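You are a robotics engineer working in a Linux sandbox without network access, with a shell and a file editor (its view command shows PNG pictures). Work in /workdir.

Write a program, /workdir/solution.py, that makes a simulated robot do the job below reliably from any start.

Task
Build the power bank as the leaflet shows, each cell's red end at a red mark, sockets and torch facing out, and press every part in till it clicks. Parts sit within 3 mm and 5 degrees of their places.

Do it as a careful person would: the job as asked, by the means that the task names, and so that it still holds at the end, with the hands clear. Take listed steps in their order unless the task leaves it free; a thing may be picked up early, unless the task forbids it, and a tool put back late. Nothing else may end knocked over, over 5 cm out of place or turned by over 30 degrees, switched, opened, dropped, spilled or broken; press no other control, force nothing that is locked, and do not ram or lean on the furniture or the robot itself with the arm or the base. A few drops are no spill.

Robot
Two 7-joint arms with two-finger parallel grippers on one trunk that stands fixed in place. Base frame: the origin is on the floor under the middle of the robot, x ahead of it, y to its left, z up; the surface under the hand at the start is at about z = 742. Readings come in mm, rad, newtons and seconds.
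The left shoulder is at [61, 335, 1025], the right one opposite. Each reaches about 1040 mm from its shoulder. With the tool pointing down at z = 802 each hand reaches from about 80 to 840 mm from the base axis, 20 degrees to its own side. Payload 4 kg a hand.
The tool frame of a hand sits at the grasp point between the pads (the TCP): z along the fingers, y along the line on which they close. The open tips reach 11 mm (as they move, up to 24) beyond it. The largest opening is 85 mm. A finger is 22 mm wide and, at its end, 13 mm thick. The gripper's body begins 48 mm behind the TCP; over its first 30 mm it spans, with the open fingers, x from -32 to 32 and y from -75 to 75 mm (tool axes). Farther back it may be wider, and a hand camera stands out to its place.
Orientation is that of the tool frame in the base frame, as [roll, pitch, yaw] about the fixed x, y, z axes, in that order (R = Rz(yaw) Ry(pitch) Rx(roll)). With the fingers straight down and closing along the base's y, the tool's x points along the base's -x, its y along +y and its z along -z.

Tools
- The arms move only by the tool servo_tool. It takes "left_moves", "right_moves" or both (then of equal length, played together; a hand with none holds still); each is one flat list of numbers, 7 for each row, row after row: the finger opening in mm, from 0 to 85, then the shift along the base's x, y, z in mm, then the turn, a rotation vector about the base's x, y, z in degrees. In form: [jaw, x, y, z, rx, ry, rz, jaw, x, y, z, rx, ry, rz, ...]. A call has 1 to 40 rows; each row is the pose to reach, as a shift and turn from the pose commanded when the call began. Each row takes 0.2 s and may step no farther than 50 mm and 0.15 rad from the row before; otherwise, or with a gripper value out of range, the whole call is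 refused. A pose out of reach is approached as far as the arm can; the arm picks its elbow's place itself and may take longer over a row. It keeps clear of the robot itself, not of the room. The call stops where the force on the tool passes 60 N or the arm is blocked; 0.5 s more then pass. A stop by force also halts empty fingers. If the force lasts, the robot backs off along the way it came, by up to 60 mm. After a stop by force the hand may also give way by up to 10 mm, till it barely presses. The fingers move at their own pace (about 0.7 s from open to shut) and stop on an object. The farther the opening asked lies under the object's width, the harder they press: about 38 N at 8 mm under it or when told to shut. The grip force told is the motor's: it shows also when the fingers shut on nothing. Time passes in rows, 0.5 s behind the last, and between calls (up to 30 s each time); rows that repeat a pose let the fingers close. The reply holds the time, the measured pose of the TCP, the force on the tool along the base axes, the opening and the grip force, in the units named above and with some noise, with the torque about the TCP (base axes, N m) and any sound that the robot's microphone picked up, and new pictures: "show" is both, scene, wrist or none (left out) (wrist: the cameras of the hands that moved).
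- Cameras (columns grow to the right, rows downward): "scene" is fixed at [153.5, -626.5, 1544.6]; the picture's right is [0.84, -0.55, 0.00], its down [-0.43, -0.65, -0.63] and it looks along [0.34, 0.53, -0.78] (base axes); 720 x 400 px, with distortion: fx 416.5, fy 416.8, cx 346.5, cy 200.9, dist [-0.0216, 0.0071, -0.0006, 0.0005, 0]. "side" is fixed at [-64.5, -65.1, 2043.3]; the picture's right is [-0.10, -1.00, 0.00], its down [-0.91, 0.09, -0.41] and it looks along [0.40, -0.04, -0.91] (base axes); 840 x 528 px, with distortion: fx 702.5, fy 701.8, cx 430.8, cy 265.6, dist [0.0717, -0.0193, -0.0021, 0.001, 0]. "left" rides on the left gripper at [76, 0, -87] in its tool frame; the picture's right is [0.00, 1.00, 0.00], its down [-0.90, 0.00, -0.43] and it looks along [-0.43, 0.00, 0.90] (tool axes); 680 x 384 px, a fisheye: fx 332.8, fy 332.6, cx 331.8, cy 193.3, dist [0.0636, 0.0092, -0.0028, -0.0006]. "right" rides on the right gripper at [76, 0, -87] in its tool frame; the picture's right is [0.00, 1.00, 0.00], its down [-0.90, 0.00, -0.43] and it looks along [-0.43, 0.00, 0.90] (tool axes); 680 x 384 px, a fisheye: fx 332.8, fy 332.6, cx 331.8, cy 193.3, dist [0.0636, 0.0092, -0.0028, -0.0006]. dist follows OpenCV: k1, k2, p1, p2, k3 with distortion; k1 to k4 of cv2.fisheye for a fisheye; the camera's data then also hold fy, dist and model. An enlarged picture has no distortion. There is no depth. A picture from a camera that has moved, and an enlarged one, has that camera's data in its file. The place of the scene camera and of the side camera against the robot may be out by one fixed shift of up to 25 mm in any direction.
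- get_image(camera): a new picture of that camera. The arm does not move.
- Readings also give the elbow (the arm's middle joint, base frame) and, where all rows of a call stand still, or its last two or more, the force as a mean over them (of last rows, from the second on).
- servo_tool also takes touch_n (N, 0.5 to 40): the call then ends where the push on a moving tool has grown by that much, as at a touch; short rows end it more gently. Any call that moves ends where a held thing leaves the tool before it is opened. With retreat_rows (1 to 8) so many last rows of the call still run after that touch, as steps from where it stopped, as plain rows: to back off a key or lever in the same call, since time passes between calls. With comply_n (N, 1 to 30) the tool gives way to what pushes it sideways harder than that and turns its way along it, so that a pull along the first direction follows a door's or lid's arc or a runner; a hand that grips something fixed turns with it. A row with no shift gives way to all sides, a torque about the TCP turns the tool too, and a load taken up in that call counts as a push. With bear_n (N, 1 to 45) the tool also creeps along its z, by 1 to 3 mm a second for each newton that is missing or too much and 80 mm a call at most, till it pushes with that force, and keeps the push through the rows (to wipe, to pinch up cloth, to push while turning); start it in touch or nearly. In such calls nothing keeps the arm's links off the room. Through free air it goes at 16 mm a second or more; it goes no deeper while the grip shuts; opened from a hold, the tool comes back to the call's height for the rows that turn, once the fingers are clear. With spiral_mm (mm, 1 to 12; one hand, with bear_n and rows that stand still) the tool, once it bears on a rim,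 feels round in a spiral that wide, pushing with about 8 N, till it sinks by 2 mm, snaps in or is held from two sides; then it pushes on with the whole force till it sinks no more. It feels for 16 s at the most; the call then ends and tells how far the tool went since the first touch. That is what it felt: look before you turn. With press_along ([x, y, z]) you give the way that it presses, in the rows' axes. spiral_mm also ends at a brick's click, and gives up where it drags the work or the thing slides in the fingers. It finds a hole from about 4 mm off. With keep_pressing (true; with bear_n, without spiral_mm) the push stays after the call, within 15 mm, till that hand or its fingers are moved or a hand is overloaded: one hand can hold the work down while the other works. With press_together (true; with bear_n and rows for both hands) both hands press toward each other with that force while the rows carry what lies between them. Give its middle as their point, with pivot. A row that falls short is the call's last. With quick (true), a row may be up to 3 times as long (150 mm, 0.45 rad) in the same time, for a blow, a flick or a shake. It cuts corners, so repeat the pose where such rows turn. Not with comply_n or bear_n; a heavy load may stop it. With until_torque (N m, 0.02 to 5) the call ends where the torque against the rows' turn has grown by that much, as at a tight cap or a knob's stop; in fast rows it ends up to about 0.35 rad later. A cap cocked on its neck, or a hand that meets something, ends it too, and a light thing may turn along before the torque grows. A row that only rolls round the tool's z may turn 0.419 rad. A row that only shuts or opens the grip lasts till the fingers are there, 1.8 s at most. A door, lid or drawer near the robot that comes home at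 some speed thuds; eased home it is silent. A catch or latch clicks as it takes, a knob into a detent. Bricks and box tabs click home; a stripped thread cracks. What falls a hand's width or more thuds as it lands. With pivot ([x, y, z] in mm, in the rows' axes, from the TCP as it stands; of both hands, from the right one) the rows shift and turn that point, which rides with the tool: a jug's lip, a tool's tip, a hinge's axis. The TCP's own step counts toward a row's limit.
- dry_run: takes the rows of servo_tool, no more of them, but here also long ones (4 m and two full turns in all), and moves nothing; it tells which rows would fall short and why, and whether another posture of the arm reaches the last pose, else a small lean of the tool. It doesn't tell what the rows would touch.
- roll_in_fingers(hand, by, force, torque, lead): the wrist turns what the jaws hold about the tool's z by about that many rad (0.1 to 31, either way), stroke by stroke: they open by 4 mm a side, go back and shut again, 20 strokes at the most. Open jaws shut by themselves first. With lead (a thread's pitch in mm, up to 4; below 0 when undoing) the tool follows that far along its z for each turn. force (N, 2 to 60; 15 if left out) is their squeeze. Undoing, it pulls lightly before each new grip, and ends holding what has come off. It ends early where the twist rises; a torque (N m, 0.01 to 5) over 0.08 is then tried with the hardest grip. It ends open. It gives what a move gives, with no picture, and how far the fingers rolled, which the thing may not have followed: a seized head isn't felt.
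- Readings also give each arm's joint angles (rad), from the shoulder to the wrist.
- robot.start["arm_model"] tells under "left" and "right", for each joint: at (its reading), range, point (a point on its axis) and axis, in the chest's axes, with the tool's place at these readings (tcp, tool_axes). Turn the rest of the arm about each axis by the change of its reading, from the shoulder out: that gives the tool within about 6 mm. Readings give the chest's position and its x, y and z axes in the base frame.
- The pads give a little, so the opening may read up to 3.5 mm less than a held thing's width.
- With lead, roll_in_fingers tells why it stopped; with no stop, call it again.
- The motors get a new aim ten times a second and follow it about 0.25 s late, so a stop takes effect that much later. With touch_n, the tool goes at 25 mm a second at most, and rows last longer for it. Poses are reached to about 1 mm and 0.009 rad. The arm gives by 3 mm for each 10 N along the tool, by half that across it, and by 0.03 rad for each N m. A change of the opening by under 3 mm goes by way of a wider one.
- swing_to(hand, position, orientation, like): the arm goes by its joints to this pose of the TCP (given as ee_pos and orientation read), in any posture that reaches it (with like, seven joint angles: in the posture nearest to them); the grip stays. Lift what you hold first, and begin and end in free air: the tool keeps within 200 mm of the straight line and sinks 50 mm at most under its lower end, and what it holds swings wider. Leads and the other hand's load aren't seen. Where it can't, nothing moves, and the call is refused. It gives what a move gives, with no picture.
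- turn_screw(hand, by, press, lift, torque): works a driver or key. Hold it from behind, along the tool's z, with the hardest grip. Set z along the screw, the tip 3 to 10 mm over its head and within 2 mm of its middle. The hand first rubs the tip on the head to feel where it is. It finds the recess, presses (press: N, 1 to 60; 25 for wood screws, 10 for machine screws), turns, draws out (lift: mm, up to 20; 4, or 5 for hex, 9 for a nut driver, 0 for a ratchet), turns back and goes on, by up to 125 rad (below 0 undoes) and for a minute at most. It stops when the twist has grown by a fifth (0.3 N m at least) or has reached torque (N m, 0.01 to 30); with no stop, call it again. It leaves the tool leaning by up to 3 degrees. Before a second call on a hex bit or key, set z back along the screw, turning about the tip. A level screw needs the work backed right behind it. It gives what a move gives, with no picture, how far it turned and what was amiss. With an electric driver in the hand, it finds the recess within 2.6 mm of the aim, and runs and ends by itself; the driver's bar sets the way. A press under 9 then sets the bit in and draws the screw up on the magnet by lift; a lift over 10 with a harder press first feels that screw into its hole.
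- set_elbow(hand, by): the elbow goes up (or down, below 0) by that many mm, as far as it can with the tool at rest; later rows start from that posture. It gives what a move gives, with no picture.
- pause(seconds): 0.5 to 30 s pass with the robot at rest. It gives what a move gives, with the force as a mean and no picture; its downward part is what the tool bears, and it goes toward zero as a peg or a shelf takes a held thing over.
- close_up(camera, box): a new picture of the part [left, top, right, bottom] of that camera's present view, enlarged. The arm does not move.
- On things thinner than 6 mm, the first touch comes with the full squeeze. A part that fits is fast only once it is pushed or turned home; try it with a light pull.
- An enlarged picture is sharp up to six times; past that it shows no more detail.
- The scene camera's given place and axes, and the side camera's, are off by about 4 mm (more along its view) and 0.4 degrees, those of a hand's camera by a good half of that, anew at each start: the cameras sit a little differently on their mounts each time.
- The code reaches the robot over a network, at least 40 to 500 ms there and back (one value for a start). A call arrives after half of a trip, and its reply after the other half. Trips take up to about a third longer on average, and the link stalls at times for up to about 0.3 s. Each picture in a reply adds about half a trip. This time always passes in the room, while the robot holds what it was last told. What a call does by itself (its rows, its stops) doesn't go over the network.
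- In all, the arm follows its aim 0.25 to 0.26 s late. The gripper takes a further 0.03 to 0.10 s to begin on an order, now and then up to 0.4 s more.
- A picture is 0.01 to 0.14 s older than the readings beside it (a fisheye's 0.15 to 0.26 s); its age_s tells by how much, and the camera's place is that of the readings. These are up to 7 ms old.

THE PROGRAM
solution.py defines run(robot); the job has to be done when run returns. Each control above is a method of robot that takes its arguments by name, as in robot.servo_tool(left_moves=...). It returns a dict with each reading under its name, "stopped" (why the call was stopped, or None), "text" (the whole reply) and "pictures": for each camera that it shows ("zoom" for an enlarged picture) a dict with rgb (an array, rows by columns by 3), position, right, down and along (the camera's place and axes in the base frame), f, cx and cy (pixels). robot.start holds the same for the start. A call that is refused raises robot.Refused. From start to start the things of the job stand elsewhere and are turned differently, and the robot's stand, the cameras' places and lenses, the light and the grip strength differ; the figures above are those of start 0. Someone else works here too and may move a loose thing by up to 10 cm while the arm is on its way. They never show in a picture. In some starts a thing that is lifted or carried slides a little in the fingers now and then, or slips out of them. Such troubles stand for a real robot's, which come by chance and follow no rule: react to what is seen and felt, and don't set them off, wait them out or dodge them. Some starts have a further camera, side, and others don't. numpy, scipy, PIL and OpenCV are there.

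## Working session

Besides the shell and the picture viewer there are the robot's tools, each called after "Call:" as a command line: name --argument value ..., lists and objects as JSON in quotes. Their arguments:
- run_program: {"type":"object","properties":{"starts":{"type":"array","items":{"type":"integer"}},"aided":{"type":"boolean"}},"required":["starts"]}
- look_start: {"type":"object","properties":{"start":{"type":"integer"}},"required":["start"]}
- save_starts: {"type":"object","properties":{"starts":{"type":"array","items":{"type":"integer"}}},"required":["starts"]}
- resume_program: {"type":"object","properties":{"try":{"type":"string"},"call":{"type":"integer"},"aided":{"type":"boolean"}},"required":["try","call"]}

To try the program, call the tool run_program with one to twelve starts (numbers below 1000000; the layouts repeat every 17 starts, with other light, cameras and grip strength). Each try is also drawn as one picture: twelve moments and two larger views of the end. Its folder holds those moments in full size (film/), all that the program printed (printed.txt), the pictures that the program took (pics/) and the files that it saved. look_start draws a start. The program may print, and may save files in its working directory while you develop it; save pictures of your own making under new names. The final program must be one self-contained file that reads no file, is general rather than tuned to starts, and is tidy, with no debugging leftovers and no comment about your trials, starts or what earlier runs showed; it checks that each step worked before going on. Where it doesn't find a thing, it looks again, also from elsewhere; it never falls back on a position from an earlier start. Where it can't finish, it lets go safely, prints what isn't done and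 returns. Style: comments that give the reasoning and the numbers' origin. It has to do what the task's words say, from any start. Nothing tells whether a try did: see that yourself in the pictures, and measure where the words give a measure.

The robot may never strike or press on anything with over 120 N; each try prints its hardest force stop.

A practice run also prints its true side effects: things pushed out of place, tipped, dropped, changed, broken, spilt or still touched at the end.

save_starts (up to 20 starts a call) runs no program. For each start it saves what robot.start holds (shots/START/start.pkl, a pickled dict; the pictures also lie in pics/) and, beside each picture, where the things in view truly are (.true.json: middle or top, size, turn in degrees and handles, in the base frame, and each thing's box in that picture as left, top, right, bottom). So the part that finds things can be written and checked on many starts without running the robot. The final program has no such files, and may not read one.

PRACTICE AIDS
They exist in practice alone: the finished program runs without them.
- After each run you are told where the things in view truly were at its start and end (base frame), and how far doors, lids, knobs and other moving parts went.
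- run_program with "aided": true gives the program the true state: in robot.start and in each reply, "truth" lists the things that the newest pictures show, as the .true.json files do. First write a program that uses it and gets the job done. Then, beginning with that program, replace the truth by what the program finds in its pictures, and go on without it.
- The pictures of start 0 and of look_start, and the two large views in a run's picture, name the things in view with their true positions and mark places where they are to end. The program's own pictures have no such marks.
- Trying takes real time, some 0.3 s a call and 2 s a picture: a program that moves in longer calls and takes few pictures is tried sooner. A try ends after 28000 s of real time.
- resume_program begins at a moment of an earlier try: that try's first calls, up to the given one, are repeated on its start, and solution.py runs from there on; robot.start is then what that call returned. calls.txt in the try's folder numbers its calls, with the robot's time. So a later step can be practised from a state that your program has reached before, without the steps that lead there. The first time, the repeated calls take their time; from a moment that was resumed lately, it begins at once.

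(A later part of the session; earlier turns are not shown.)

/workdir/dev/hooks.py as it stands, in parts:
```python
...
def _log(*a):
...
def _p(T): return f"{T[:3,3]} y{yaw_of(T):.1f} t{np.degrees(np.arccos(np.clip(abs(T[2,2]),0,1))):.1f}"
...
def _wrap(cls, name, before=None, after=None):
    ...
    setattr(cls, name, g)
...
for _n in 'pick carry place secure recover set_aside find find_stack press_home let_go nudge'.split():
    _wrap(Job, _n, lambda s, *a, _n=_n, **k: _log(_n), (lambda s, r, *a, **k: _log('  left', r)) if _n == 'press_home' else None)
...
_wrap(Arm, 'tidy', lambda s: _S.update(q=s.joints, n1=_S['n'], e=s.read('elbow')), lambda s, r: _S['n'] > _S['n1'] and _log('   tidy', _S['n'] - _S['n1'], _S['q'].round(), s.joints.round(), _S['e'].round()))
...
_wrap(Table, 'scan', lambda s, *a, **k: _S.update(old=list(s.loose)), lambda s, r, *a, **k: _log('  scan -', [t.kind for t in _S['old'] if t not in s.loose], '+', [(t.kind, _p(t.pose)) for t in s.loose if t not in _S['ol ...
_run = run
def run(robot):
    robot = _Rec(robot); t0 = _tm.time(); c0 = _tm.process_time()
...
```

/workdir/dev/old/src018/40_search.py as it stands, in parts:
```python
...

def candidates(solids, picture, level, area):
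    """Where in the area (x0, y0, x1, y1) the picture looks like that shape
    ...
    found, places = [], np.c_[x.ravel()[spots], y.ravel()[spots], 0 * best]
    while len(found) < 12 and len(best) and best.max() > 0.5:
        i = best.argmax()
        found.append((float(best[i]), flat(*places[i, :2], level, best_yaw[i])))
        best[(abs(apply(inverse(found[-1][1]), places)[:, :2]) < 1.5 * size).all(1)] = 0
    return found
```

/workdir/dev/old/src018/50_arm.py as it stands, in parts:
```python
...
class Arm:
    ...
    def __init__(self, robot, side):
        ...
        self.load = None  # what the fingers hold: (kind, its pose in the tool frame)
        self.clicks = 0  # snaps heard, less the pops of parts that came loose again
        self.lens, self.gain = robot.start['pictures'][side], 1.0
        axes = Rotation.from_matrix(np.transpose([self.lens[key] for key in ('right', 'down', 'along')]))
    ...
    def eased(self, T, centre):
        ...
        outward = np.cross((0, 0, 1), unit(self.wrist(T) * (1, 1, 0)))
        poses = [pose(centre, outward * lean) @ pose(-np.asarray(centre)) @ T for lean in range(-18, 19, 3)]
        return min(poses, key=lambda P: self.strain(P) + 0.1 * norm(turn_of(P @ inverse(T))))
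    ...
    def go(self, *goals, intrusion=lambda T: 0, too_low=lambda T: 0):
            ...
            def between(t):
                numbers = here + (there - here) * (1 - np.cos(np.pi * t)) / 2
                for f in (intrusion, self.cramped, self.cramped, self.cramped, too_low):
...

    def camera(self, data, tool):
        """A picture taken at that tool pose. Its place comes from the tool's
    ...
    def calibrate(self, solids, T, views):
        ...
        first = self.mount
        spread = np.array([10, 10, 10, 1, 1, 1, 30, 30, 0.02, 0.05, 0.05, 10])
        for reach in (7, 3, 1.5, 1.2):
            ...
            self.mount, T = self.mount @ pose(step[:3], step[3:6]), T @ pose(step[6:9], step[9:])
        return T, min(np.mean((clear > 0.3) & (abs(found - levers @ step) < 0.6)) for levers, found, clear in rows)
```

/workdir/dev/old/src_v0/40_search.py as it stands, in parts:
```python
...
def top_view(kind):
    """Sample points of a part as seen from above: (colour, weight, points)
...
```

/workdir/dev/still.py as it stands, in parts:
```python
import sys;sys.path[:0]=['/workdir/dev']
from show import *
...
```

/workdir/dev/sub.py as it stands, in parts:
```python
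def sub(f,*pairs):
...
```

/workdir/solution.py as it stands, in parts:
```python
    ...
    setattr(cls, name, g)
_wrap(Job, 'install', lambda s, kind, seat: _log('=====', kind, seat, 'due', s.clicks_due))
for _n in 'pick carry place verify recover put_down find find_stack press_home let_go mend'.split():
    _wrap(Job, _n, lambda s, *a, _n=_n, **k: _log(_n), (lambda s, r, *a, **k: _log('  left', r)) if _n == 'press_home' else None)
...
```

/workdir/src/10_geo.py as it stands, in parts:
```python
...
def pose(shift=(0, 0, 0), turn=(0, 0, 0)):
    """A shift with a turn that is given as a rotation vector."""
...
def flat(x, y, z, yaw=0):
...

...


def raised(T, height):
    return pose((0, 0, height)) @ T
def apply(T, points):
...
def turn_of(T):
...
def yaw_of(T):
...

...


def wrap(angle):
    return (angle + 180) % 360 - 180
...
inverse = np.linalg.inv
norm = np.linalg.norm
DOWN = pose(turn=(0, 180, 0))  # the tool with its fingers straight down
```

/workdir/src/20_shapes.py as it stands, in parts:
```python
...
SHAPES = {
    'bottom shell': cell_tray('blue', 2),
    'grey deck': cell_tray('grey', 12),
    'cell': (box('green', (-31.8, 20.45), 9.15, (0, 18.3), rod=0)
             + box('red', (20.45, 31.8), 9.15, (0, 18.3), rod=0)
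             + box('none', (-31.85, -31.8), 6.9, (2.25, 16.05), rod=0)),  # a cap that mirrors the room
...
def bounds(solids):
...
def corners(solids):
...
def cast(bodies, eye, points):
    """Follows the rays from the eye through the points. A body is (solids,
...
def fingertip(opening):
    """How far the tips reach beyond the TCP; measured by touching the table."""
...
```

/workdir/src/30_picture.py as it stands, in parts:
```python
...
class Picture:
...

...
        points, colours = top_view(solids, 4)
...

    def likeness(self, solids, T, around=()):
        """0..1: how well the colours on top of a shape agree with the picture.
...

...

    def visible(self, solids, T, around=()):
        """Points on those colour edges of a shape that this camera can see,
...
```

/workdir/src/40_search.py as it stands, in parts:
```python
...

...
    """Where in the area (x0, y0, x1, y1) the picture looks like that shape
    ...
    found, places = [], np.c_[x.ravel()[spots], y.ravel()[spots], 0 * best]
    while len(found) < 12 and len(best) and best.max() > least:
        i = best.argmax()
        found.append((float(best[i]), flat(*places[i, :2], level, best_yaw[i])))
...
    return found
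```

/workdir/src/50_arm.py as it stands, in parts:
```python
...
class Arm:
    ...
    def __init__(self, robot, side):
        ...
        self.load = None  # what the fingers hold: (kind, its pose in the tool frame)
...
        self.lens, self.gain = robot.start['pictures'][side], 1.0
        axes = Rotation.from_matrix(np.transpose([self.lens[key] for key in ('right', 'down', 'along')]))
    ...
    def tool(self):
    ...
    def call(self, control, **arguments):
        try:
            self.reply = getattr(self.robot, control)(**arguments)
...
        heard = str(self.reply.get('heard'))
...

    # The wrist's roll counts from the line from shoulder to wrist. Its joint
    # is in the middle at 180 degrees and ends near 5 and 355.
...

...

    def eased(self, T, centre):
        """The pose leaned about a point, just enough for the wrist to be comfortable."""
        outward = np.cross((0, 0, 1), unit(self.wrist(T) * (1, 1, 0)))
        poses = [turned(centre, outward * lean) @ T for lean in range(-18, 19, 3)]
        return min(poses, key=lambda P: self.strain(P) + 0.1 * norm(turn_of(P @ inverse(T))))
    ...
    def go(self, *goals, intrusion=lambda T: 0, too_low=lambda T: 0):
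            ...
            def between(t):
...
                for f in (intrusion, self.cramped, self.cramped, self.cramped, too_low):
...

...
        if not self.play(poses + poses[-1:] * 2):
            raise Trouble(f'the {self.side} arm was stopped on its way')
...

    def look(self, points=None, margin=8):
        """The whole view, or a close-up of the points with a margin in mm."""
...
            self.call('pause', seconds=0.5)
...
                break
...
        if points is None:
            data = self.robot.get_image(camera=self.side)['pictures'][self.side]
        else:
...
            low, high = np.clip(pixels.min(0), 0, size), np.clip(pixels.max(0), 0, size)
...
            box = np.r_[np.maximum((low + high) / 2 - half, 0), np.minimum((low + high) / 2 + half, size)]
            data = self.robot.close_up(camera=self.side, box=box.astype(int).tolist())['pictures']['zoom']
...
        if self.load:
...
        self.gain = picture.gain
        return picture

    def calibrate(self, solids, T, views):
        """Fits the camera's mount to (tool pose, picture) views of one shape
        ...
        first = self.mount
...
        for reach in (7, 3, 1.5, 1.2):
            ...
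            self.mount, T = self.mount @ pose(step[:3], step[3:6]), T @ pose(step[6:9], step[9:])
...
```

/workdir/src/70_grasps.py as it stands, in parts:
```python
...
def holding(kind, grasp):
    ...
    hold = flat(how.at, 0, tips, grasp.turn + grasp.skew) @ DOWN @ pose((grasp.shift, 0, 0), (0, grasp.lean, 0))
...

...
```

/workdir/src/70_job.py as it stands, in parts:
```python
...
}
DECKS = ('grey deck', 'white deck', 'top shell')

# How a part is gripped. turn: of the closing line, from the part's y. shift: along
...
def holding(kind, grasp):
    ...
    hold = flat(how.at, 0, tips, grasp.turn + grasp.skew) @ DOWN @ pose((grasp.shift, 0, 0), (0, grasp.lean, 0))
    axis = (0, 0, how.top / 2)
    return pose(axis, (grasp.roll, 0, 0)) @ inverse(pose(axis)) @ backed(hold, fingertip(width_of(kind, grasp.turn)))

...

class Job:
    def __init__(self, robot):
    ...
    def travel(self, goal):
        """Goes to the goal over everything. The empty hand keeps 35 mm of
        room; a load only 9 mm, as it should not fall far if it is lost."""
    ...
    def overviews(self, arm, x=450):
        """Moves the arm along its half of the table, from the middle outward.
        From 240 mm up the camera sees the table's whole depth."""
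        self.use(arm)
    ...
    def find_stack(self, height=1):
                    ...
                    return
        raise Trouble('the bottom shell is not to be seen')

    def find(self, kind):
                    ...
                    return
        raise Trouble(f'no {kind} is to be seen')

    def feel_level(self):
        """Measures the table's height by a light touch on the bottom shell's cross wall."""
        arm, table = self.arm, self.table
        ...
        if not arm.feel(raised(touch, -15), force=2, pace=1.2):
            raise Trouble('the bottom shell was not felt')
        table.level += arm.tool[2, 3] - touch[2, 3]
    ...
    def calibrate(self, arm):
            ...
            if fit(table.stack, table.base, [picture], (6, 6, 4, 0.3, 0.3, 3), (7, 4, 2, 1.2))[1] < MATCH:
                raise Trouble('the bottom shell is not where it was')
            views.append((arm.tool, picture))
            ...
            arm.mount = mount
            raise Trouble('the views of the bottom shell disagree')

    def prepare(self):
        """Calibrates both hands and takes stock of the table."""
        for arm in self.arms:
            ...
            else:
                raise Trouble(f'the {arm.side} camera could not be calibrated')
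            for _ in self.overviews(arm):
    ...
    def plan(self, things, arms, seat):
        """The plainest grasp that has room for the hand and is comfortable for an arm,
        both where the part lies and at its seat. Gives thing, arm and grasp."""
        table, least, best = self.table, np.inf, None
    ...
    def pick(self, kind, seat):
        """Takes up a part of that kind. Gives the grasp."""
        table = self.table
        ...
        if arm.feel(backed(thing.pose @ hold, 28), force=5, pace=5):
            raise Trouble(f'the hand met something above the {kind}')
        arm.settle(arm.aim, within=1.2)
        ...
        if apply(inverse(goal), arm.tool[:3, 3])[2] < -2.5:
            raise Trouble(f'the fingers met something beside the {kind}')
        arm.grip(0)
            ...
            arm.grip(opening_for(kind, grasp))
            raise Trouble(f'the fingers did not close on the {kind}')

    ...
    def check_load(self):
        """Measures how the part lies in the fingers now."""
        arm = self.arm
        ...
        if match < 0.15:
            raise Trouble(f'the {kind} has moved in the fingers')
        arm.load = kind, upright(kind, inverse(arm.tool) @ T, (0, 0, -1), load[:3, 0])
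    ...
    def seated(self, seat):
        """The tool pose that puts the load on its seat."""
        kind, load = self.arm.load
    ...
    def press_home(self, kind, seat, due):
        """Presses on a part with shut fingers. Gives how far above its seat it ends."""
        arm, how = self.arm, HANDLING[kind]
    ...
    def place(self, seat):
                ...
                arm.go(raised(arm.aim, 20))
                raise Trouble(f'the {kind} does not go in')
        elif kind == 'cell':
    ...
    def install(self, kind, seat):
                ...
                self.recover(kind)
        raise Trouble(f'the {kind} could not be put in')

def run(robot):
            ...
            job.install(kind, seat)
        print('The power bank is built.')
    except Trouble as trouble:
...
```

```bash
cd /workdir && cat > /tmp/e1.py <<'E'
import sys;sys.path[:0]=['/workdir/dev']
from sub import *
# ---- picture
sub('src/30_picture.py',('''    def visible(self, solids, T, around=()):''','''    def agreement(self, bodies, points):
        """0..1: how well the bodies explain the colours that are seen toward the points."""
        colours, pixels = cast(bodies, self.eye, points)[1], self.project(points)
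        return sum(self.read(str(colour), pixels[None, colours == colour]).sum()
                   for colour in set(colours) - {'any'}) / len(points)

    def visible(self, solids, T, around=()):'''))
sub('src/40_search.py',('def candidates(solids, picture, level, area):','def candidates(solids, picture, level, area, least=0.5):'),
 ('best.max() > 0.5:','best.max() > least:'),
 ("best[(abs(apply(inverse(found[-1][1]), places)[:, :2]) < 1.5 * size).all(1)] = 0","best[(abs(apply(inverse(found[-1][1]), places)[:, :2]) < 3 * least * size).all(1)] = 0"))
# ---- arm
sub('src/50_arm.py',("        self.clicks = 0  # snaps heard, less the pops of parts that came loose again\n","        self.snaps = self.pops = 0  # how often a part was heard to click in, and to spring out\n"),
('''        self.reply = getattr(self.robot, control)(**arguments)
        heard = str(self.reply.get('heard'))
        self.clicks += heard.count('snap') - heard.count('pop')
''','''        try:
            self.reply = getattr(self.robot, control)(**arguments)
        except self.robot.Refused as refusal:
            raise Trouble(f'{control} was refused: {refusal}') from refusal
        heard = str(self.reply.get('heard'))
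        self.snaps += heard.count('snap')
        self.pops += heard.count('pop')
'''),
("numbers = here + (there - here) * (1 - np.cos(np.pi * t)) / 2","numbers = here + (there - here) * t"))
between('src/50_arm.py',"            # The robot allows 50 mm","        if not self.play(poses + poses[-1:] * 2)",'''            # The robot allows 50 mm and 8.6 degrees a row. A load goes slowly, so that it
            # does not fly or roll far if it is lost. The speed swells and fades like a sine.
            pace = 20 if self.load else 40
            shares = np.linspace(0, 1, int(abs(there - here).max() / 3) + 2)
            line = [between(t) for t in shares]
            rows = np.cumsum([0] + [max(norm((b - a)[:3, 3]) / pace, norm(turn_of(b @ inverse(a))) / 7.5)
                                    for a, b in zip(line, line[1:])])
            phases = np.linspace(0, np.pi, int(rows[-1] * np.pi / 2) + 3)[1:-1]
            poses += [between(t) for t in np.interp(rows[-1] * (1 - np.cos(phases)) / 2, rows, shares)] + [goal]
            here = there
''')
between('src/50_arm.py',"    def camera(self, data, tool):","    def calibrate(",'''    def look(self, points=None, margin=8):
        """The whole view, or a close-up of the points with a margin in mm."""
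        for _ in range(4):  # the arm creeps on for a moment after a move
            before = self.tool
            self.call('pause', seconds=0.5)
            if norm(backed(self.tool - before, -80)[:3, 3]) < 0.2:
                break
        # The tool's reading and the mount give a steadier place than the picture tells.
        place = self.tool @ self.mount
        if points is None:
            data = self.robot.get_image(camera=self.side)['pictures'][self.side]
        else:
            pixels, size = Picture(self.lens, place, [], 1).project(points), np.array(self.lens['rgb'].shape[1::-1])
            low, high = np.clip(pixels.min(0), 0, size), np.clip(pixels.max(0), 0, size)
            half = np.maximum((high - low) / 2 + margin * self.lens['f'] / norm(points.mean(0) - place[:3, 3]), 50)
            box = np.r_[np.maximum((low + high) / 2 - half, 0), np.minimum((low + high) / 2 + half, size)]
            data = self.robot.close_up(camera=self.side, box=box.astype(int).tolist())['pictures']['zoom']
        bodies = [(gripper(self.read('opening')), self.tool)]
        if self.load:
            bodies.append((SHAPES[self.load[0]], self.tool @ self.load[1]))
        picture = Picture(data, place, bodies, self.gain)
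        self.gain = picture.gain
        return picture

''')
sub('src/50_arm.py',("    def eased(self, T, centre):",'''    def plumb(self, T):
        """The pose with its fingers straight down."""
        return self.fold(self.unfold(T) * (1, 1, 1, 0, 0, 1))

    def eased(self, T, centre):'''),
("spread = np.array([10, 10, 10, 1, 1, 1, 30, 30, 0.02, 0.05, 0.05, 10])","spread = np.array([5, 5, 5, 0.3, 0.3, 0.3, 30, 30, 0.02, 0.05, 0.05, 10])"),
("return T, min(np.mean((clear > 0.3) & (abs(found - levers @ step) < 0.6)) for levers, found, clear in rows)","return T, min(np.mean((clear > 0.3) & (abs(found - levers @ step) < 1)) for levers, found, clear in rows)"))
E
python3 /tmp/e1.py
cat > src/60_table.py <<'E'


# ---------------------------------------------------------------- the table
# The leaflet's steps: each part with its seat in the bottom shell's frame.
BAYS = [(x, y) for x in (-35.5, 35.5) for y in (-11, 11)]
STEPS = ([('cell', (x, y, 2.7)) for x, y in BAYS] + [('grey deck', (0, 0, 12))]
         + [('cell', (x, y, 24.8)) for x, y in BAYS]
         + [('white deck', (0, 0, 34)), ('board', (0, 0, 48)), ('socket block', (-59, 0, 48)),
            ('torch', (60, 0, 48)), ('display', (18, 0, 53)), ('top shell', (0, 0, 48)),
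            ('button', (-30, 0, 64))])
DECKS = ('grey deck', 'white deck', 'top shell')
# Large parts come first in a search: the white deck bears pictures of small ones.
KINDS = sorted(dict(STEPS), key=lambda kind: -np.prod(bounds(SHAPES[kind])[1][:2]))
LEVEL = 742.0  # about the mat's top, as the task states it
STACK = np.array([74, 26])  # half the power bank's length and width
CROSS_WALL = 17  # height of the wall across the bottom shell's middle
CLUTTER = 28  # height of the highest loose part, the grey deck
MATCH = 0.42  # a part in its place matches by about 0.9, one that is 10 mm off by under 0.4


class Thing:
    """A loose part."""

    def __init__(self, kind, T):
        self.kind, self.pose = kind, T
        self.tried = []  # the grasps that did not work on it

    @property
    def body(self):
        return SHAPES[self.kind], self.pose

    @property
    def surface(self):
        return apply(self.pose, surface_of(self.kind))

    def near(self, other):
        """Whether it may be in the way of fingers at the other."""
        return norm(self.surface[::7, None] - other.surface[::7], axis=-1).min() < 25


@functools.cache
def surface_of(kind):
    points, colours = top_view(SHAPES[kind], 1.5)
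    return points[colours != 'none']


def upright(kind, T, up=(0, 0, 1), ahead=(1, 0, 0)):
    """Of the poses in which a round part looks the same, the one with its z
    nearest to up (a cell) or its x nearest to ahead (the button)."""
    if kind == 'cell':
        y, z = np.dot(up, T[:3, 1:3])
        return T @ turned((0, 0, bounds(SHAPES[kind])[1][2] / 2), (np.degrees(np.arctan2(-y, z)), 0, 0))
    if kind == 'button':
        x, y = np.dot(ahead, T[:3, :2])
        return T @ flat(0, 0, 0, np.degrees(np.arctan2(y, x)))
    return T


def freedom(kind, askew):
    """How far a lying part may be from a guess: flat on the table (a cell also
    on the tray's ribs), or askew on other things."""
    if askew:
        return 8, 8, 8, 0.01 if kind == 'cell' else 10, 10, 12
    return (6, 6, 4, 0.01, 5, 10) if kind == 'cell' else (6, 6, 1.2, 0.7, 0.7, 10)


class Table:
    """What is known of the table: its height, the mat, the loose parts and the
    power bank as far as it is built."""

    def __init__(self):
        self.level = LEVEL
        self.x, self.y = np.meshgrid(np.arange(150, 800, 4.0), np.arange(-600, 600, 4.0))
        self.mat = np.zeros(self.x.shape, bool)
        self.back = self.left = 800.0  # x of the mat's far edge, y of its left one
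        self.loose = []
        self.built, self.todo = [], list(STEPS)
        self.stack, self.base = SHAPES['bottom shell'], None  # the power bank's shape and pose

    def of_kind(self, kind):
        return [thing for thing in self.loose if thing.kind == kind]

    def missing(self, kind):
        return sum(k == kind for k, _ in self.todo) > len(self.of_kind(kind))

    def add_to_stack(self, kind, seat):
        """Notes that a part is in. Under a deck only the outer walls still show."""
        part = [(colour, low + seat, high + seat, rod) for colour, low, high, rod in SHAPES[kind]]
        self.stack = part + [(colour, low, high, rod) for colour, low, high, rod in self.stack
                             if kind not in DECKS or max(high[1], -low[1]) > 25 or high[2] > seat[2] + 12]
        self.todo.remove((kind, seat))
        self.built.append((kind, seat))

    def sits(self, kind, T, seat, within):
        """Whether a part at that pose lies on the seat, the right way round."""
        off = inverse(self.base @ pose(seat)) @ upright(kind, T, ahead=self.base[:3, 0])
        return norm(off[:3, 3] * (1, 1, 0.5)) < within and abs(yaw_of(off)) < 1.5 * within

    # ------------------------------------------------------------ room

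    @property
    def height(self):
        return bounds(self.stack)[1][2]

    def beside(self, points):
        """How far the points are from the power bank, seen from above."""
        return norm(np.maximum(abs(apply(inverse(self.base), points)[..., :2]) - STACK, 0), axis=-1)

    def obstacles(self, but=None):
        """Points on the tops of all things but one, and on the power bank's walls."""
        points, colours = top_view(self.stack, 3)
        tops = points[colours != 'none']
        walls = tops[(abs(tops[:, :2]) > STACK - 4).any(1)]
        return np.vstack([apply(self.base, np.vstack([tops, *(walls * (1, 1, k / 6) for k in range(1, 6))]))]
                         + [thing.surface for thing in self.loose if thing is not but])

    @property
    def apron(self):
        """How far from the power bank the way up to its top begins."""
        return 10 + 0.4 * max(0, self.height - CLUTTER)

    def skyline(self, points):
        """The height above which those points are clear of everything."""
        if self.base is None:
            return self.level + CLUTTER
        return self.level + np.interp(self.beside(points), (9.9, self.apron), (max(self.height, CLUTTER), CLUTTER))

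    def intrusion(self, T):
        """By how many mm the hand may reach into the leaflet, which stands
        just behind the mat and leans back by 30 degrees."""
        hand = apply(T, [(x, side * y, z) for side in (-1, 1) for x, y, z in
                         ((102, 25, -80), (32, 75, -48), (-32, 75, -48), (12, 40, 20), (-12, 40, 20))])
        return max(0, (hand[:, 0] - self.back - 0.55 * (hand[:, 2] - self.level)).max())

    def crowding(self, kind, yaw):
        """A map of how little room on the free mat that part would have, with the fingers beside it."""
        taken = ~self.mat | (self.beside(np.dstack([self.x, self.y, 0 * self.x])) < 20)
        cells = np.rint((self.obstacles()[:, :2] - (self.x[0, 0], self.y[0, 0])) / 4).astype(int)
        taken[tuple(np.clip(cells[:, ::-1], 0, np.array(taken.shape) - 1).T)] = True
        u, v = np.meshgrid(*[np.arange(-112, 113, 4)] * 2)
        outside = (abs(apply(flat(0, 0, 0, -yaw), np.dstack([u, v, 0 * u]))) - bounds(SHAPES[kind])[1])[..., :2].max(-1)
        return cv2.filter2D(taken.astype(np.float32), -1, (outside < 24) + 5.0 * (outside < 6))

    def free_spots(self, kind, T):
        """(cost, pose) of places near that pose where a part can be laid down."""
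        spots = []
        for turn in range(-60, 61, 30):
            yaw = yaw_of(T) + turn
            cost = np.hypot(self.x - T[0, 3], self.y - T[1, 3]) + abs(turn) / 2 + 10 * self.crowding(kind, yaw)
            cost, x, y = (a[::4, ::4].ravel() for a in (cost, self.x, self.y))
            spots += [(cost[i], flat(x[i], y[i], self.level, yaw)) for i in np.argsort(cost)[:20]]
        return spots

    def on_mat(self, point):
        return self.mat.flat[np.hypot(self.x - point[0], self.y - point[1]).argmin()]

    # ------------------------------------------------------------ seeing

    def bodies(self, near, but=None):
        """The known things within 150 mm of a pose."""
        known = [(self.stack, self.base)] + [thing.body for thing in self.loose if thing is not but]
        return [(solids, T) for solids, T in known if norm((T - near)[:2, 3]) < 150]

    def fit_part(self, kind, guess, picture, askew, but=None):
        """Fits a lying part to a picture, first as it is guessed and, if that
        is poor and it may be askew, from tilted guesses. Gives pose and match."""
        solids, reaches = SHAPES[kind], (7, 4, 2, 1.2)
        T, match = fit(solids, guess, [picture], freedom(kind, False), reaches)
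        if askew and match < 0.75:
            tilts = [(0, 0, 0), (0, 18, 0), (0, -18, 0)] + [(18, 0, 0), (-18, 0, 0)] * (kind != 'cell')
            other = max((fit(solids, guess @ turned(surface_of(kind).mean(0), tilt), [picture], freedom(kind, True),
                             reaches, self.bodies(guess, but)) for tilt in tilts), key=lambda result: result[1])
            if other[1] > match + 0.1:
                T, match = other
        return self.resting(kind, T, picture.eye), match

    def resting(self, kind, T, eye):
        """The pose moved along the line of sight, if need be, out of the
        table, whose bare top is 2 mm under the mat's."""
        T = upright(kind, T)
        sight = eye - T[:3, 3]
        return pose(sight / sight[2] * max(0, self.level - 2.5 - T[2, 3])) @ T

    def measure(self, thing, picture, earlier=None):
        """Fits a thing's pose to a picture; an earlier one from elsewhere gives
        its height. A thing that is not there any more is forgotten."""
        T, match = self.fit_part(thing.kind, thing.pose, picture, askew=True, but=thing)
        if match < MATCH:
            self.loose.remove(thing)
            raise Trouble(f'the {thing.kind} is not where it was')
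        if earlier:
            askew = T[2, 3] > self.level + 3 or T[2, 2] < np.cos(np.radians(4))
            T = fit(SHAPES[thing.kind], T, [picture, earlier], freedom(thing.kind, askew), (3, 2, 1.2),
                    self.bodies(T, but=thing) * int(askew))[0]
        thing.pose = self.resting(thing.kind, T, picture.eye)

    def measure_stack(self, arm, guess, spread, flips=(0,)):
        """Fits the power bank's pose to a close-up. False if it is not near the guess."""
        picture = arm.look(apply(guess, corners(self.stack)), margin=12)
        T, match = max((fit(self.stack, guess @ flat(0, 0, 0, flip), [picture], spread, (7, 4, 2, 1.2))
                        for flip in flips), key=lambda result: result[1])
        if match > MATCH:
            self.base = flat(*T[:2, 3], self.level, yaw_of(T))
        return match > MATCH

    def track_stack(self, arm):
        return self.measure_stack(arm, self.base, (6, 6, 0.3, 0.05, 0.05, 5))

    def survey(self, arm):
        """The hand camera's whole view, and the area of the table that it shows well."""
        picture = arm.look()
        mat = (seen_from_above(picture, 'mat', self.x, self.y, self.level)[0] > 0.5).astype(np.uint8)
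        self.mat |= cv2.morphologyEx(mat, cv2.MORPH_OPEN, np.ones((9, 9))) > 0  # not the leaflet's red prints
        if self.mat.any():
            self.back, self.left = self.x[self.mat].max(), self.y[self.mat].max()
        x, y, half = picture.eye - (0, 0, self.level)
        return picture, (max(x - half, 170), max(y - half, -560), min(x + half, self.back + 70), min(y + half, 560))

    def spot_stack(self, arm, depth=1):
        """Looks for the power bank in all that the hand camera sees. depth: how unsure the level is."""
        picture, area = self.survey(arm)
        return any(self.measure_stack(arm, guess, (6, 6, depth, 0.1, 0.1, 10), flips=(0, 180))
                   for _, guess in candidates(self.stack, picture, self.level, area, least=0.3)[:3]
                   if picture.shows(self.stack, guess))

    def novelty(self, picture, kind, T):
        """0..1: how much better a part there explains the picture than the known things alone."""
        if any(norm((thing.pose - T)[:3, 3]) < 9 for thing in self.of_kind(kind)):
            return 0
        known, points = self.bodies(T), apply(T, surface_of(kind))
        return picture.agreement([(SHAPES[kind], T)] + known, points) - picture.agreement(known, points)

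    def add_parts(self, arm, kind, picture, area, askew):
        """Adds missing parts of a kind from a survey picture; each is tested on a close-up."""
        solids, misses = SHAPES[kind], 0
        heights = np.arange(0, max(self.height, CLUTTER), 10) if askew else [0]
        guesses = [(score * max(self.novelty(picture, kind, T), 0) ** 0.5, T) for height in heights
                   for score, T in candidates(solids, picture, self.level + height, area, 0.25 if askew else 0.5)
                   if picture.shows(solids, T)]
        for score, guess in sorted(guesses, key=lambda guess: -guess[0]):
            if not self.missing(kind) or misses == 2 + 2 * askew:
                break
            if self.novelty(picture, kind, guess) > 0.15:
                close = arm.look(apply(guess, corners(solids)), margin=14)
                T, match = max((self.fit_part(kind, guess @ flat(0, 0, 0, flip), close, askew) for flip in (0, 180)),
                               key=lambda result: result[1])
                if match > MATCH and self.novelty(close, kind, T) > 0.15:
                    self.loose.append(Thing(kind, T))
                else:
                    misses += 1

    def scan(self, arm, fallen=None):
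        """Brings the list of loose parts up to date with what the hand camera
        sees. A part of the fallen kind is also looked for on top of other things."""
        picture, area = self.survey(arm)
        self.loose = [thing for thing in self.loose if not picture.shows(*thing.body, around=[(self.stack, self.base)])
                      or picture.likeness(*thing.body) > 0.25]
        for kind in KINDS:
            if self.missing(kind):
                self.add_parts(arm, kind, picture, area, askew=kind == fallen)
E
cat > /tmp/e2.py <<'E'
import sys;sys.path[:0]=['/workdir/dev']
from sub import *
sub('src/10_geo.py',('def raised(T, height):','''def turned(centre, turn):
    """A turn about a point."""
    return pose(centre, turn) @ pose(np.negative(centre))


def raised(T, height):'''))
sub('src/50_arm.py',("poses = [pose(centre, outward * lean) @ pose(-np.asarray(centre)) @ T for","poses = [turned(centre, outward * lean) @ T for"))
sub('src/30_picture.py',('''    def likeness(self, solids, T, around=()):''','''    def shows(self, solids, T, around=()):
        """Whether most of a shape at that pose would be in view."""
        points, colours = top_view(solids, 4)
        points = apply(T, points[colours != 'none'])
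        return self.unhidden([*self.hidden_by, *around], points).mean() > 0.7

    def likeness(self, solids, T, around=()):'''))
E
python3 /tmp/e2.py
python3 - <<'E'
s=open('/workdir/src/70_job.py').read()
i=s.index('class Job:')
head=s[:i].replace("DECKS = ('grey deck', 'white deck', 'top shell')\n","").replace('''    axis = (0, 0, how.top / 2)
    return pose(axis, (grasp.roll, 0, 0)) @ inverse(pose(axis)) @ backed(hold, fingertip(width_of(kind, grasp.turn)))''','''    return turned((0, 0, how.top / 2), (grasp.roll, 0, 0)) @ backed(hold, fingertip(width_of(kind, grasp.turn)))''')
open('/workdir/src/70_grasps.py','w').write(head.rstrip()+'\n')
E
rm src/70_job.py
cat > src/80_job.py <<'E'


# ---------------------------------------------------------------- the job
ATTEMPTS = 12  # for each part


class Job:
    def __init__(self, robot):
        self.arms = [Arm(robot, 'right'), Arm(robot, 'left')]
        self.arm = self.arms[0]  # the one at work; the other waits
        self.table = Table()
        self.unheard = 0  # parts that sit right although no click was heard

    @property
    def fastened(self):
        """How many parts have clicked in and not sprung out again."""
        return self.unheard + sum(arm.snaps - arm.pops for arm in self.arms)

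    def use(self, arm):
        if arm is not self.arm:
            self.arm.park()
            self.arm = arm

    def too_low(self, T):
        """By how much a tool pose is too low for travel. The empty hand keeps 35 mm
        of room; a load only 9 mm, as it should not fall far if it is lost."""
        arm = self.arm
        lowest = np.array([(x, y * (arm.jaw / 2 + 13), 24) for x in (-11, 11) for y in (-1, 1)])
        if arm.load:
            ends = corners(SHAPES[arm.load[0]])
            lowest = np.vstack([lowest, *(apply(arm.load[1], ends * (share, 1, 1)) for share in (0, 0.5, 1))])
        points = apply(T, lowest)
        return max(0, (self.table.skyline(points) + (9 if arm.load else 35) - points[:, 2]).max())

    def travel(self, goal):
        """Goes to the goal over everything."""
        arm = self.arm
        over = [raised(T, self.too_low(T)) for T in (arm.aim, goal) if self.too_low(T) > 3]
        arm.go(*over, goal, intrusion=self.table.intrusion, too_low=self.too_low)
        arm.tidy()

    # ------------------------------------------------------------ looking

    def overviews(self, arm, x=450):
        """Moves the arm along its half of the table, from the middle outward.
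        From 240 mm up the camera sees the table's whole depth."""
        self.use(arm)
        arm.jaw = 85
        for y in -arm.sign * np.array([40, 170, 300, 430]):
            y = min(y, self.table.left + 80)  # the wall is 300 mm beyond the mat
            self.travel(flat(x, y, self.table.level + 240, 90 * arm.sign) @ DOWN)
            yield

    def search(self):
        """Shows the hand cameras the whole table, three times and each time from elsewhere."""
        arms = sorted(self.arms, key=lambda arm: arm is not self.arm)
        for sweep, x in enumerate((450, 390, 520)):
            for arm in arms:
                for _ in self.overviews(arm, x):
                    yield sweep

    def find_stack(self, depth=1):
        if not any(self.table.spot_stack(self.arm, depth) for _ in self.search()):
            raise Trouble('the bottom shell is not to be seen')

    def find(self, kind):
        for sweep in self.search():
            self.table.scan(self.arm, fallen=kind if sweep else None)
            if self.table.of_kind(kind):
                return
        raise Trouble(f'no {kind} is to be seen')

    def feel_level(self):
        """Measures the table's height by a light touch on the bottom shell's cross wall."""
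        arm, table = self.arm, self.table
        touch = min((table.base @ flat(0, 0, CROSS_WALL + fingertip(0), turn) @ DOWN for turn in (90, 270)), key=arm.strain)
        arm.jaw = 0
        self.travel(raised(touch, 25))
        felt = arm.feel(raised(touch, -15), force=2, pace=1.2)
        error = arm.tool[2, 3] - touch[2, 3]
        arm.go(raised(arm.aim, 40))
        if not felt:
            raise Trouble('the bottom shell was not felt')
        table.level += error
        table.base = raised(table.base, error)

    def calibrate(self, arm):
        """A hand camera sits a few mm off its stated place. Close-ups of the bottom
        shell from all round, from two heights and from both sides tell by how much."""
        table, views = self.table, []
        self.use(arm)
        arm.jaw = 85
        centre = apply(table.base, (0, 0, 8))
        bearing = np.degrees(np.arctan2(*(centre - arm.shoulder)[1::-1]))
        for height, roll, aside in ((250, 90, 0), (190, 60, 55), (190, 130, -55), (190, 180, 0),
                                    (190, 230, 55), (190, 300, -55), (250, 270, 0)):
            view = flat(*centre, bearing + roll) @ DOWN @ pose((0.22 * height - 76, aside, 87 - height))
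            self.travel(arm.eased(view, centre))
            picture = arm.look(apply(table.base, corners(table.stack)), margin=14)
            if fit(table.stack, table.base, [picture], (6, 6, 4, 0.3, 0.3, 3), (7, 4, 2, 1.2))[1] < MATCH:
                raise Trouble('the bottom shell is not where it was')
            views.append((arm.tool, picture))
        mount = arm.mount
        base, match = arm.calibrate(table.stack, table.base, views)
        if match < MATCH:
            arm.mount = mount
            raise Trouble('the views of the bottom shell disagree')
        table.base = base

    def prepare(self):
        """Calibrates both hands and takes stock of the table."""
        for arm in self.arms:
            arm.wake()
        for arm in self.arms:
            for attempt in range(5):
                try:
                    if attempt or self.table.base is None:
                        self.table.level = LEVEL
                        self.find_stack(depth=4)
                        self.feel_level()
                    self.calibrate(arm)
                    break
                except Trouble as trouble:
                    print('Again, as', trouble)
            else:
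                raise Trouble(f'the {arm.side} camera could not be calibrated')
            for _ in self.overviews(arm):
                self.table.scan(arm)

    # ------------------------------------------------------------ picking

    def plan(self, things, arms, seat):
        """The plainest grasp that has room for the hand and is comfortable for an arm,
        both where the part lies and at its seat. Gives thing, arm and grasp."""
        table, least, best = self.table, np.inf, None
        for thing in things:
            kind, points = thing.kind, table.obstacles(but=thing)
            points = points[norm(points - thing.pose[:3, 3], axis=1) < 70 + 1.5 * (points[:, 2] - table.level)]
            floor = np.mgrid[-60:61:5, -60:61:5, :1].reshape(3, -1).T + (*thing.pose[:2, 3], table.level - 4)
            points = np.vstack([points, floor])
            for grasp in grasps_of(kind):
                if grasp.effort >= least:
                    break
                pick = thing.pose @ holding(kind, grasp)
                place = table.base @ pose(seat) @ holding(kind, grasp._replace(roll=0, skew=0))
                cost = grasp.effort + 0.2 * table.intrusion(pick) + max(0, tilt_of(pick @ DOWN) - 30)
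                cost += sum(5 + 3 * (grasp.turn == old.turn) + 3 * (abs(grasp.shift) == abs(old.shift))
                            for old in thing.tried if (grasp.turn - old.turn) % 180 == 0)
                depth = overlap(pick, opening_for(kind, grasp), points) if cost < least else 0
                cost += 2 * depth + 15 * max(0, depth - 1.5)
                for arm in arms if cost < least else ():
                    strain = arm.strain(pick) + 0.2 * arm.strain(backed(pick, 70)) + 2 * (arm is not self.arm)
                    strain += 0 if grasp.interim or kind == 'button' else arm.strain(place)
                    if cost + strain < least:
                        least, best = cost + strain, (thing, arm, grasp)
        return best

    def pick(self, kind, seat):
        """Takes up a part of that kind. Gives the grasp."""
        table = self.table
        if not table.of_kind(kind):
            self.find(kind)
        in_the_way = [thing for thing in table.of_kind(kind) if table.beside(thing.surface).min() == 0]
        thing, arm, grasp = self.plan(in_the_way or table.of_kind(kind), self.arms, seat)
        self.use(arm)

        # The first look is from right above, and takes in the neighbours too.
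        arm.jaw = max(opening_for(kind, grasp), 60)
        view = backed(arm.plumb(thing.pose @ holding(kind, grasp)), 90)
        view = min((view @ pose((-back, 0, 0)) for back in (50, 25, 0)), key=arm.strain)
        self.travel(arm.eased(view, thing.pose[:3, 3]))
        first = arm.look(thing.surface, margin=25)
        table.measure(thing, first)
        for other in table.loose:
            if other is not thing and other.near(thing):
                T, match = table.fit_part(other.kind, other.pose, first, askew=False)
                other.pose = T if match > MATCH else other.pose

        # The second is from just short of the grasp.
        thing, arm, grasp = self.plan([thing], [arm], seat)
        thing.tried.append(grasp)
        hold = holding(kind, grasp)
        arm.jaw = opening_for(kind, grasp)
        self.travel(backed(thing.pose @ hold, 75))
        if arm.feel(backed(thing.pose @ hold, 28), force=5, pace=5):
            raise Trouble(f'the hand met something above the {kind}')
        arm.settle(arm.aim, within=1.2)
        table.measure(thing, arm.look(thing.surface), first)

        goal = thing.pose @ hold
        arm.settle(backed(goal, 28), within=1)
        arm.feel(goal, force=4, pace=3)
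        if apply(inverse(goal), arm.tool[:3, 3])[2] < -2.5:
            raise Trouble(f'the fingers met something beside the {kind}')
        arm.grip(0)
        if not -3 < arm.read('opening') - width_of(kind, grasp.turn) < 1.5:
            arm.grip(opening_for(kind, grasp))
            raise Trouble(f'the fingers did not close on the {kind}')

        # The pads centre and square the part; the rest is as it lay.
        shift = apply(inverse(arm.tool), thing.pose[:3, 3]) - inverse(hold)[:3, 3]
        load = upright(kind, pose(shift * (1, 0, 1)) @ inverse(holding(kind, grasp._replace(skew=0))), (0, 0, -1))
        arm.load, arm.width = (kind, load), float(arm.read('opening'))
        table.loose.remove(thing)
        arm.go(backed(arm.aim, 12 + 2 * abs(grasp.lean)))
        return grasp

    def set_aside(self):
        """Lays the load down on the free mat nearby."""
        arm, table = self.arm, self.table
        kind, load = arm.load
        goals = [(cost, T @ inverse(load)) for cost, T in table.free_spots(kind, arm.tool @ load)]
        goal = min(goals, key=lambda goal: goal[0] + 5 * (arm.strain(goal[1]) + table.intrusion(goal[1])))[1]
        self.travel(raised(goal, 32))
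        arm.feel(raised(goal, -8), force=3, pace=2.5)
        table.loose.append(Thing(kind, upright(kind, arm.tool @ load)))
        self.let_go()

    def let_go(self):
        arm = self.arm
        arm.load = None
        arm.grip(min(arm.width + 7, 85))
        arm.go(backed(arm.aim, 25))

    # ------------------------------------------------------------ placing

    def check_load(self):
        """Measures how the part lies in the fingers now."""
        arm = self.arm
        kind, load = arm.load
        solids = SHAPES[kind]
        picture = arm.look(apply(arm.tool @ load, corners(solids)))
        # The pads leave it free to slide along them and to pivot between them.
        axes = abs(load[:3, :3].T)
        spread = np.r_[axes @ (3, 0.5, 2), axes @ (0.3, 4, 1)]
        T, match = fit(solids, arm.tool @ load, [picture], spread)
        if match < 0.5:
            for x, z, pivot in ((-5, 0, 0), (5, 0, 0), (0, 4, 0), (0, 0, -12), (0, 0, 12)):
                slid = fit(solids, arm.tool @ pose((x, 0, z)) @ turned((0, 0, 20), (0, pivot, 0)) @ load, [picture], spread)
                T, match = slid if slid[1] > match + 0.15 else (T, match)
        if match < 0.15:
            raise Trouble(f'the {kind} has moved in the fingers')
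        arm.load = kind, upright(kind, inverse(arm.tool) @ T, (0, 0, -1), load[:3, 0])

    def check_both(self):
        if not self.table.track_stack(self.arm):
            raise Trouble('the power bank is not where it was')
        self.check_load()

    def seated(self, seat):
        """The tool pose that puts the load on its seat."""
        kind, load = self.arm.load
        turns = range(0, 360, 30) if kind == 'button' else [0]
        return min((self.table.base @ flat(*seat, turn) @ inverse(load) for turn in turns),
                   key=lambda T: self.arm.strain(T) + 0.002 * norm(turn_of(T @ inverse(self.arm.aim))))

    def carry(self, seat):
        """Brings the load beside the power bank, where it does not hide it, and measures both."""
        arm, table = self.arm, self.table
        goal, aside = self.seated(seat), STACK[1] + table.apron + arm.width / 2 + 15
        views = []
        for offset in ((40, aside, 0), (40, -aside, 0), (aside, 0, 0)):  # of the power bank from the tool
            view = goal.copy()
            view[:3, 3] = table.base[:3, 3] - arm.plumb(goal)[:3, :3] @ offset
            view = arm.eased(raised(view, self.too_low(view)), view[:3, 3])
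            views.append(raised(view, self.too_low(view)))
        self.travel(min(views, key=lambda T: T[2, 3] + arm.strain(T) + table.intrusion(T)
                        + 0.1 * norm((T - arm.aim)[:3, 3]) + 8 * (not table.on_mat(T[:3, 3]))))
        self.check_both()

    def press(self, goal, forces):
        """Pushes toward the goal, harder each time. True once a click is heard."""
        before = self.fastened
        for force in forces:
            self.arm.feel(raised(goal, -4 - force / 2), force, pace=0.8)
            if self.fastened > before:
                return True
        return False

    def place(self, seat):
        """Sets the load on its seat. Large parts are pressed in while they are held;
        the fingers would hinder or drag the others, which are let go just above."""
        arm, kind = self.arm, self.arm.load[0]
        self.travel(raised(self.seated(seat), 22))
        if kind not in DECKS:
            self.check_both()  # seen side by side, the camera's errors cancel
        goal = self.seated(seat)
        over = raised(goal, 16 if kind == 'cell' else 9)
        if arm.feel(over, force=5, pace=4):
            raise Trouble(f'something is in the way of the {kind}')
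        arm.settle(over, within=0.7)
        if kind in DECKS or kind == 'board':
            arm.feel(raised(goal, 5), force=3, pace=1.5)
            arm.settle(raised(goal, 5), within=0.5)
            if (self.fastened <= len(self.table.built) and not self.press(goal, HANDLING[kind].forces)
                    and arm.tool[2, 3] > goal[2, 3] + 1.5):
                raise Trouble(f'the {kind} does not go in')
        elif kind == 'cell':
            arm.feel(goal, force=3, pace=1.5)
        else:
            arm.feel(raised(goal, 2), force=2, pace=1.2)
            arm.settle(raised(goal, 2), within=0.35)
        self.let_go()

    def press_home(self, kind, seat):
        """Presses on a part with shut fingers. Gives how far above its seat it ends."""
        arm, how = self.arm, HANDLING[kind]
        spot = self.table.base @ pose(np.add(seat, (how.at, 0, how.top + fingertip(0))))
        goal = min((spot @ flat(0, 0, 0, how.turn + turn) @ DOWN for turn in (0, 180)),
                   key=lambda T: arm.strain(T) + 0.1 * norm(turn_of(T @ inverse(arm.aim))))
        goal = arm.eased(goal, apply(goal, (0, 0, fingertip(0))))
        arm.jaw = 0
        over = raised(goal, 14 if kind == 'cell' else 8)
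        self.travel(over)
        arm.settle(over, within=1)
        self.press(goal, how.forces)
        left = arm.tool[2, 3] - goal[2, 3]
        arm.go(raised(arm.aim, 12))
        return left

    def secure(self, kind, seat):
        """Presses a part in till it clicks, and looks whether it sits right."""
        arm, table = self.arm, self.table
        left = self.press_home(kind, seat) if self.fastened <= len(table.built) else 0
        if any(arm.pops for arm in self.arms):  # an earlier part that lies open may have sprung out
            for step in table.built[::-1]:
                if self.fastened > len(table.built) or kind in DECKS:
                    break
                self.press_home(*step)
                if step[0] in DECKS:
                    break
        arm.jaw = 60
        view = raised(arm.aim @ pose((-20, 0, 0)), 60)
        arm.go(arm.eased(view, view[:3, 3]))
        if self.fastened <= len(table.built):
            # Without a click, sight and touch must both say that it is home.
            guess = table.base @ pose(seat)
            T, match = fit(SHAPES[kind], guess, [arm.look(apply(guess, corners(SHAPES[kind])))],
                           (3, 3, 0.5, 0.3, 0.5, 5), around=[(table.stack, table.base)])
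            if left > 0.5 or match < MATCH or not table.sits(kind, T, seat, within=2):
                raise Trouble(f'the {kind} has not clicked in')
            print(f'The {kind} sits right, but no click was heard.')
            self.unheard += len(table.built) + 1 - self.fastened
        table.add_to_stack(kind, seat)
        if not table.track_stack(arm):
            raise Trouble(f'the power bank does not look right with the {kind}')

    # ------------------------------------------------------------ the whole

    def recover(self, kind):
        """After trouble: empties the hand and takes stock again, from above the
        place of the trouble and then, if need be, from two sides of the power bank."""
        arm, table = self.arm, self.table
        place = arm.aim[:2, 3]
        if arm.load:
            self.set_aside()
        arm.go(backed(arm.aim, 25))
        arm.go(raised(arm.aim, self.too_low(arm.aim)))
        arm.jaw, seen = 85, False
        for roll in (arm.unfold(arm.aim)[5], 90, 270):
            view = arm.fold([*place, table.level + 190, 0, 0, np.clip(roll, 50, 310)])
            self.travel(arm.eased(view, view[:3, 3]))
            seen = table.track_stack(arm) or table.spot_stack(arm) or seen
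            table.scan(arm, fallen=kind)
            if seen and not table.missing(kind):
                return
            place = (place + 2 * table.base[:2, 3]) / 3
        if not seen and not table.missing(kind):  # else the part may lie on it
            self.find_stack()

    def install(self, attempt):
        """Puts the next part in."""
        table = self.table
        kind, seat = table.todo[0]
        if kind == 'cell' and attempt % 2:
            # A cell that has come to lie in a free bay cannot be gripped, but it can be pressed in.
            for thing, (_, bay) in itertools.product(table.of_kind(kind), table.todo):
                if bay[2] == seat[2] and table.sits(kind, thing.pose, bay, within=3.5):
                    table.loose.remove(thing)
                    return self.secure(kind, bay)
        if self.pick(kind, seat).interim:
            return self.set_aside()
        self.carry(seat)
        self.place(seat)
        self.secure(kind, seat)

    def build(self):
        """Works through the leaflet. A step that goes wrong is begun anew after a fresh look."""
        table, upset = self.table, False
        while table.todo:
            kind, count = table.todo[0][0], len(table.todo)
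            for attempt in range(ATTEMPTS):
                try:
                    if upset:
                        self.recover(kind)
                    upset = False
                    self.install(attempt)
                except Trouble as trouble:
                    print('Again, as', trouble)
                    upset = True
                if len(table.todo) < count:
                    break
            else:
                raise Trouble(f'the {kind} could not be put in')

    def withdraw(self):
        """Leaves the hands empty and clear of the table."""
        for _ in range(3):
            try:
                if self.arm.load:
                    self.set_aside()
                return self.arm.park()
            except Trouble as trouble:
                print('Again, as', trouble)


def run(robot):
    job = Job(robot)
    try:
        job.prepare()
        job.build()
        print('The power bank is built.')
    except Trouble as trouble:
        print(f'Stopped, as {trouble}. Not put in:', ', '.join(kind for kind, _ in job.table.todo))
    job.withdraw()
E
python3 - <<'E'
import sys;sys.path[:0]=['/workdir/dev']
from sub import *
sub('/workdir/src/10_geo.py',('def wrap(angle):','''def tilt_of(T):
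    return np.degrees(np.arccos(min(T[2, 2], 1)))


def wrap(angle):'''))
sub('/workdir/src/60_table.py',("T[2, 2] < np.cos(np.radians(4))","tilt_of(T) > 4"))
sub('/workdir/dev/hooks.py',("_wrap(Job, 'install', lambda s, kind, seat: _log('=====', kind, seat, 'due', s.clicks_due))","_wrap(Job, 'install', lambda s, attempt: _log('=====', *s.table.todo[0], 'try', attempt, 'fast', s.fastened, len(s.table.built)))"),
("'pick carry place verify recover put_down find find_stack press_home let_go mend'","'pick carry place secure recover set_aside find find_stack press_home let_go nudge'"),
("_run = run\n","""_wrap(Job, 'check_both', after=lambda s, r: _log('  seated', _p(s.seated(s.table.todo[0][1])), 'load', _p(s.arm.load[1])))
def _truth():
    return [(t['name'], *map(int, t['centre']), t['tilt']) for t in _S.get('truth', []) if t['tilt'] > 3 or t['centre'][2] > 759]
_wrap(Table, 'scan', lambda s, *a, **k: _S.update(old=list(s.loose)), lambda s, r, *a, **k: _log('  scan -', [t.kind for t in _S['old'] if t not in s.loose], '+', [(t.kind, _p(t.pose)) for t in s.loose if t not in _S['old']]))
_run = run
"""))
E
dev/build.sh
```

```text
1562 solution.py
```

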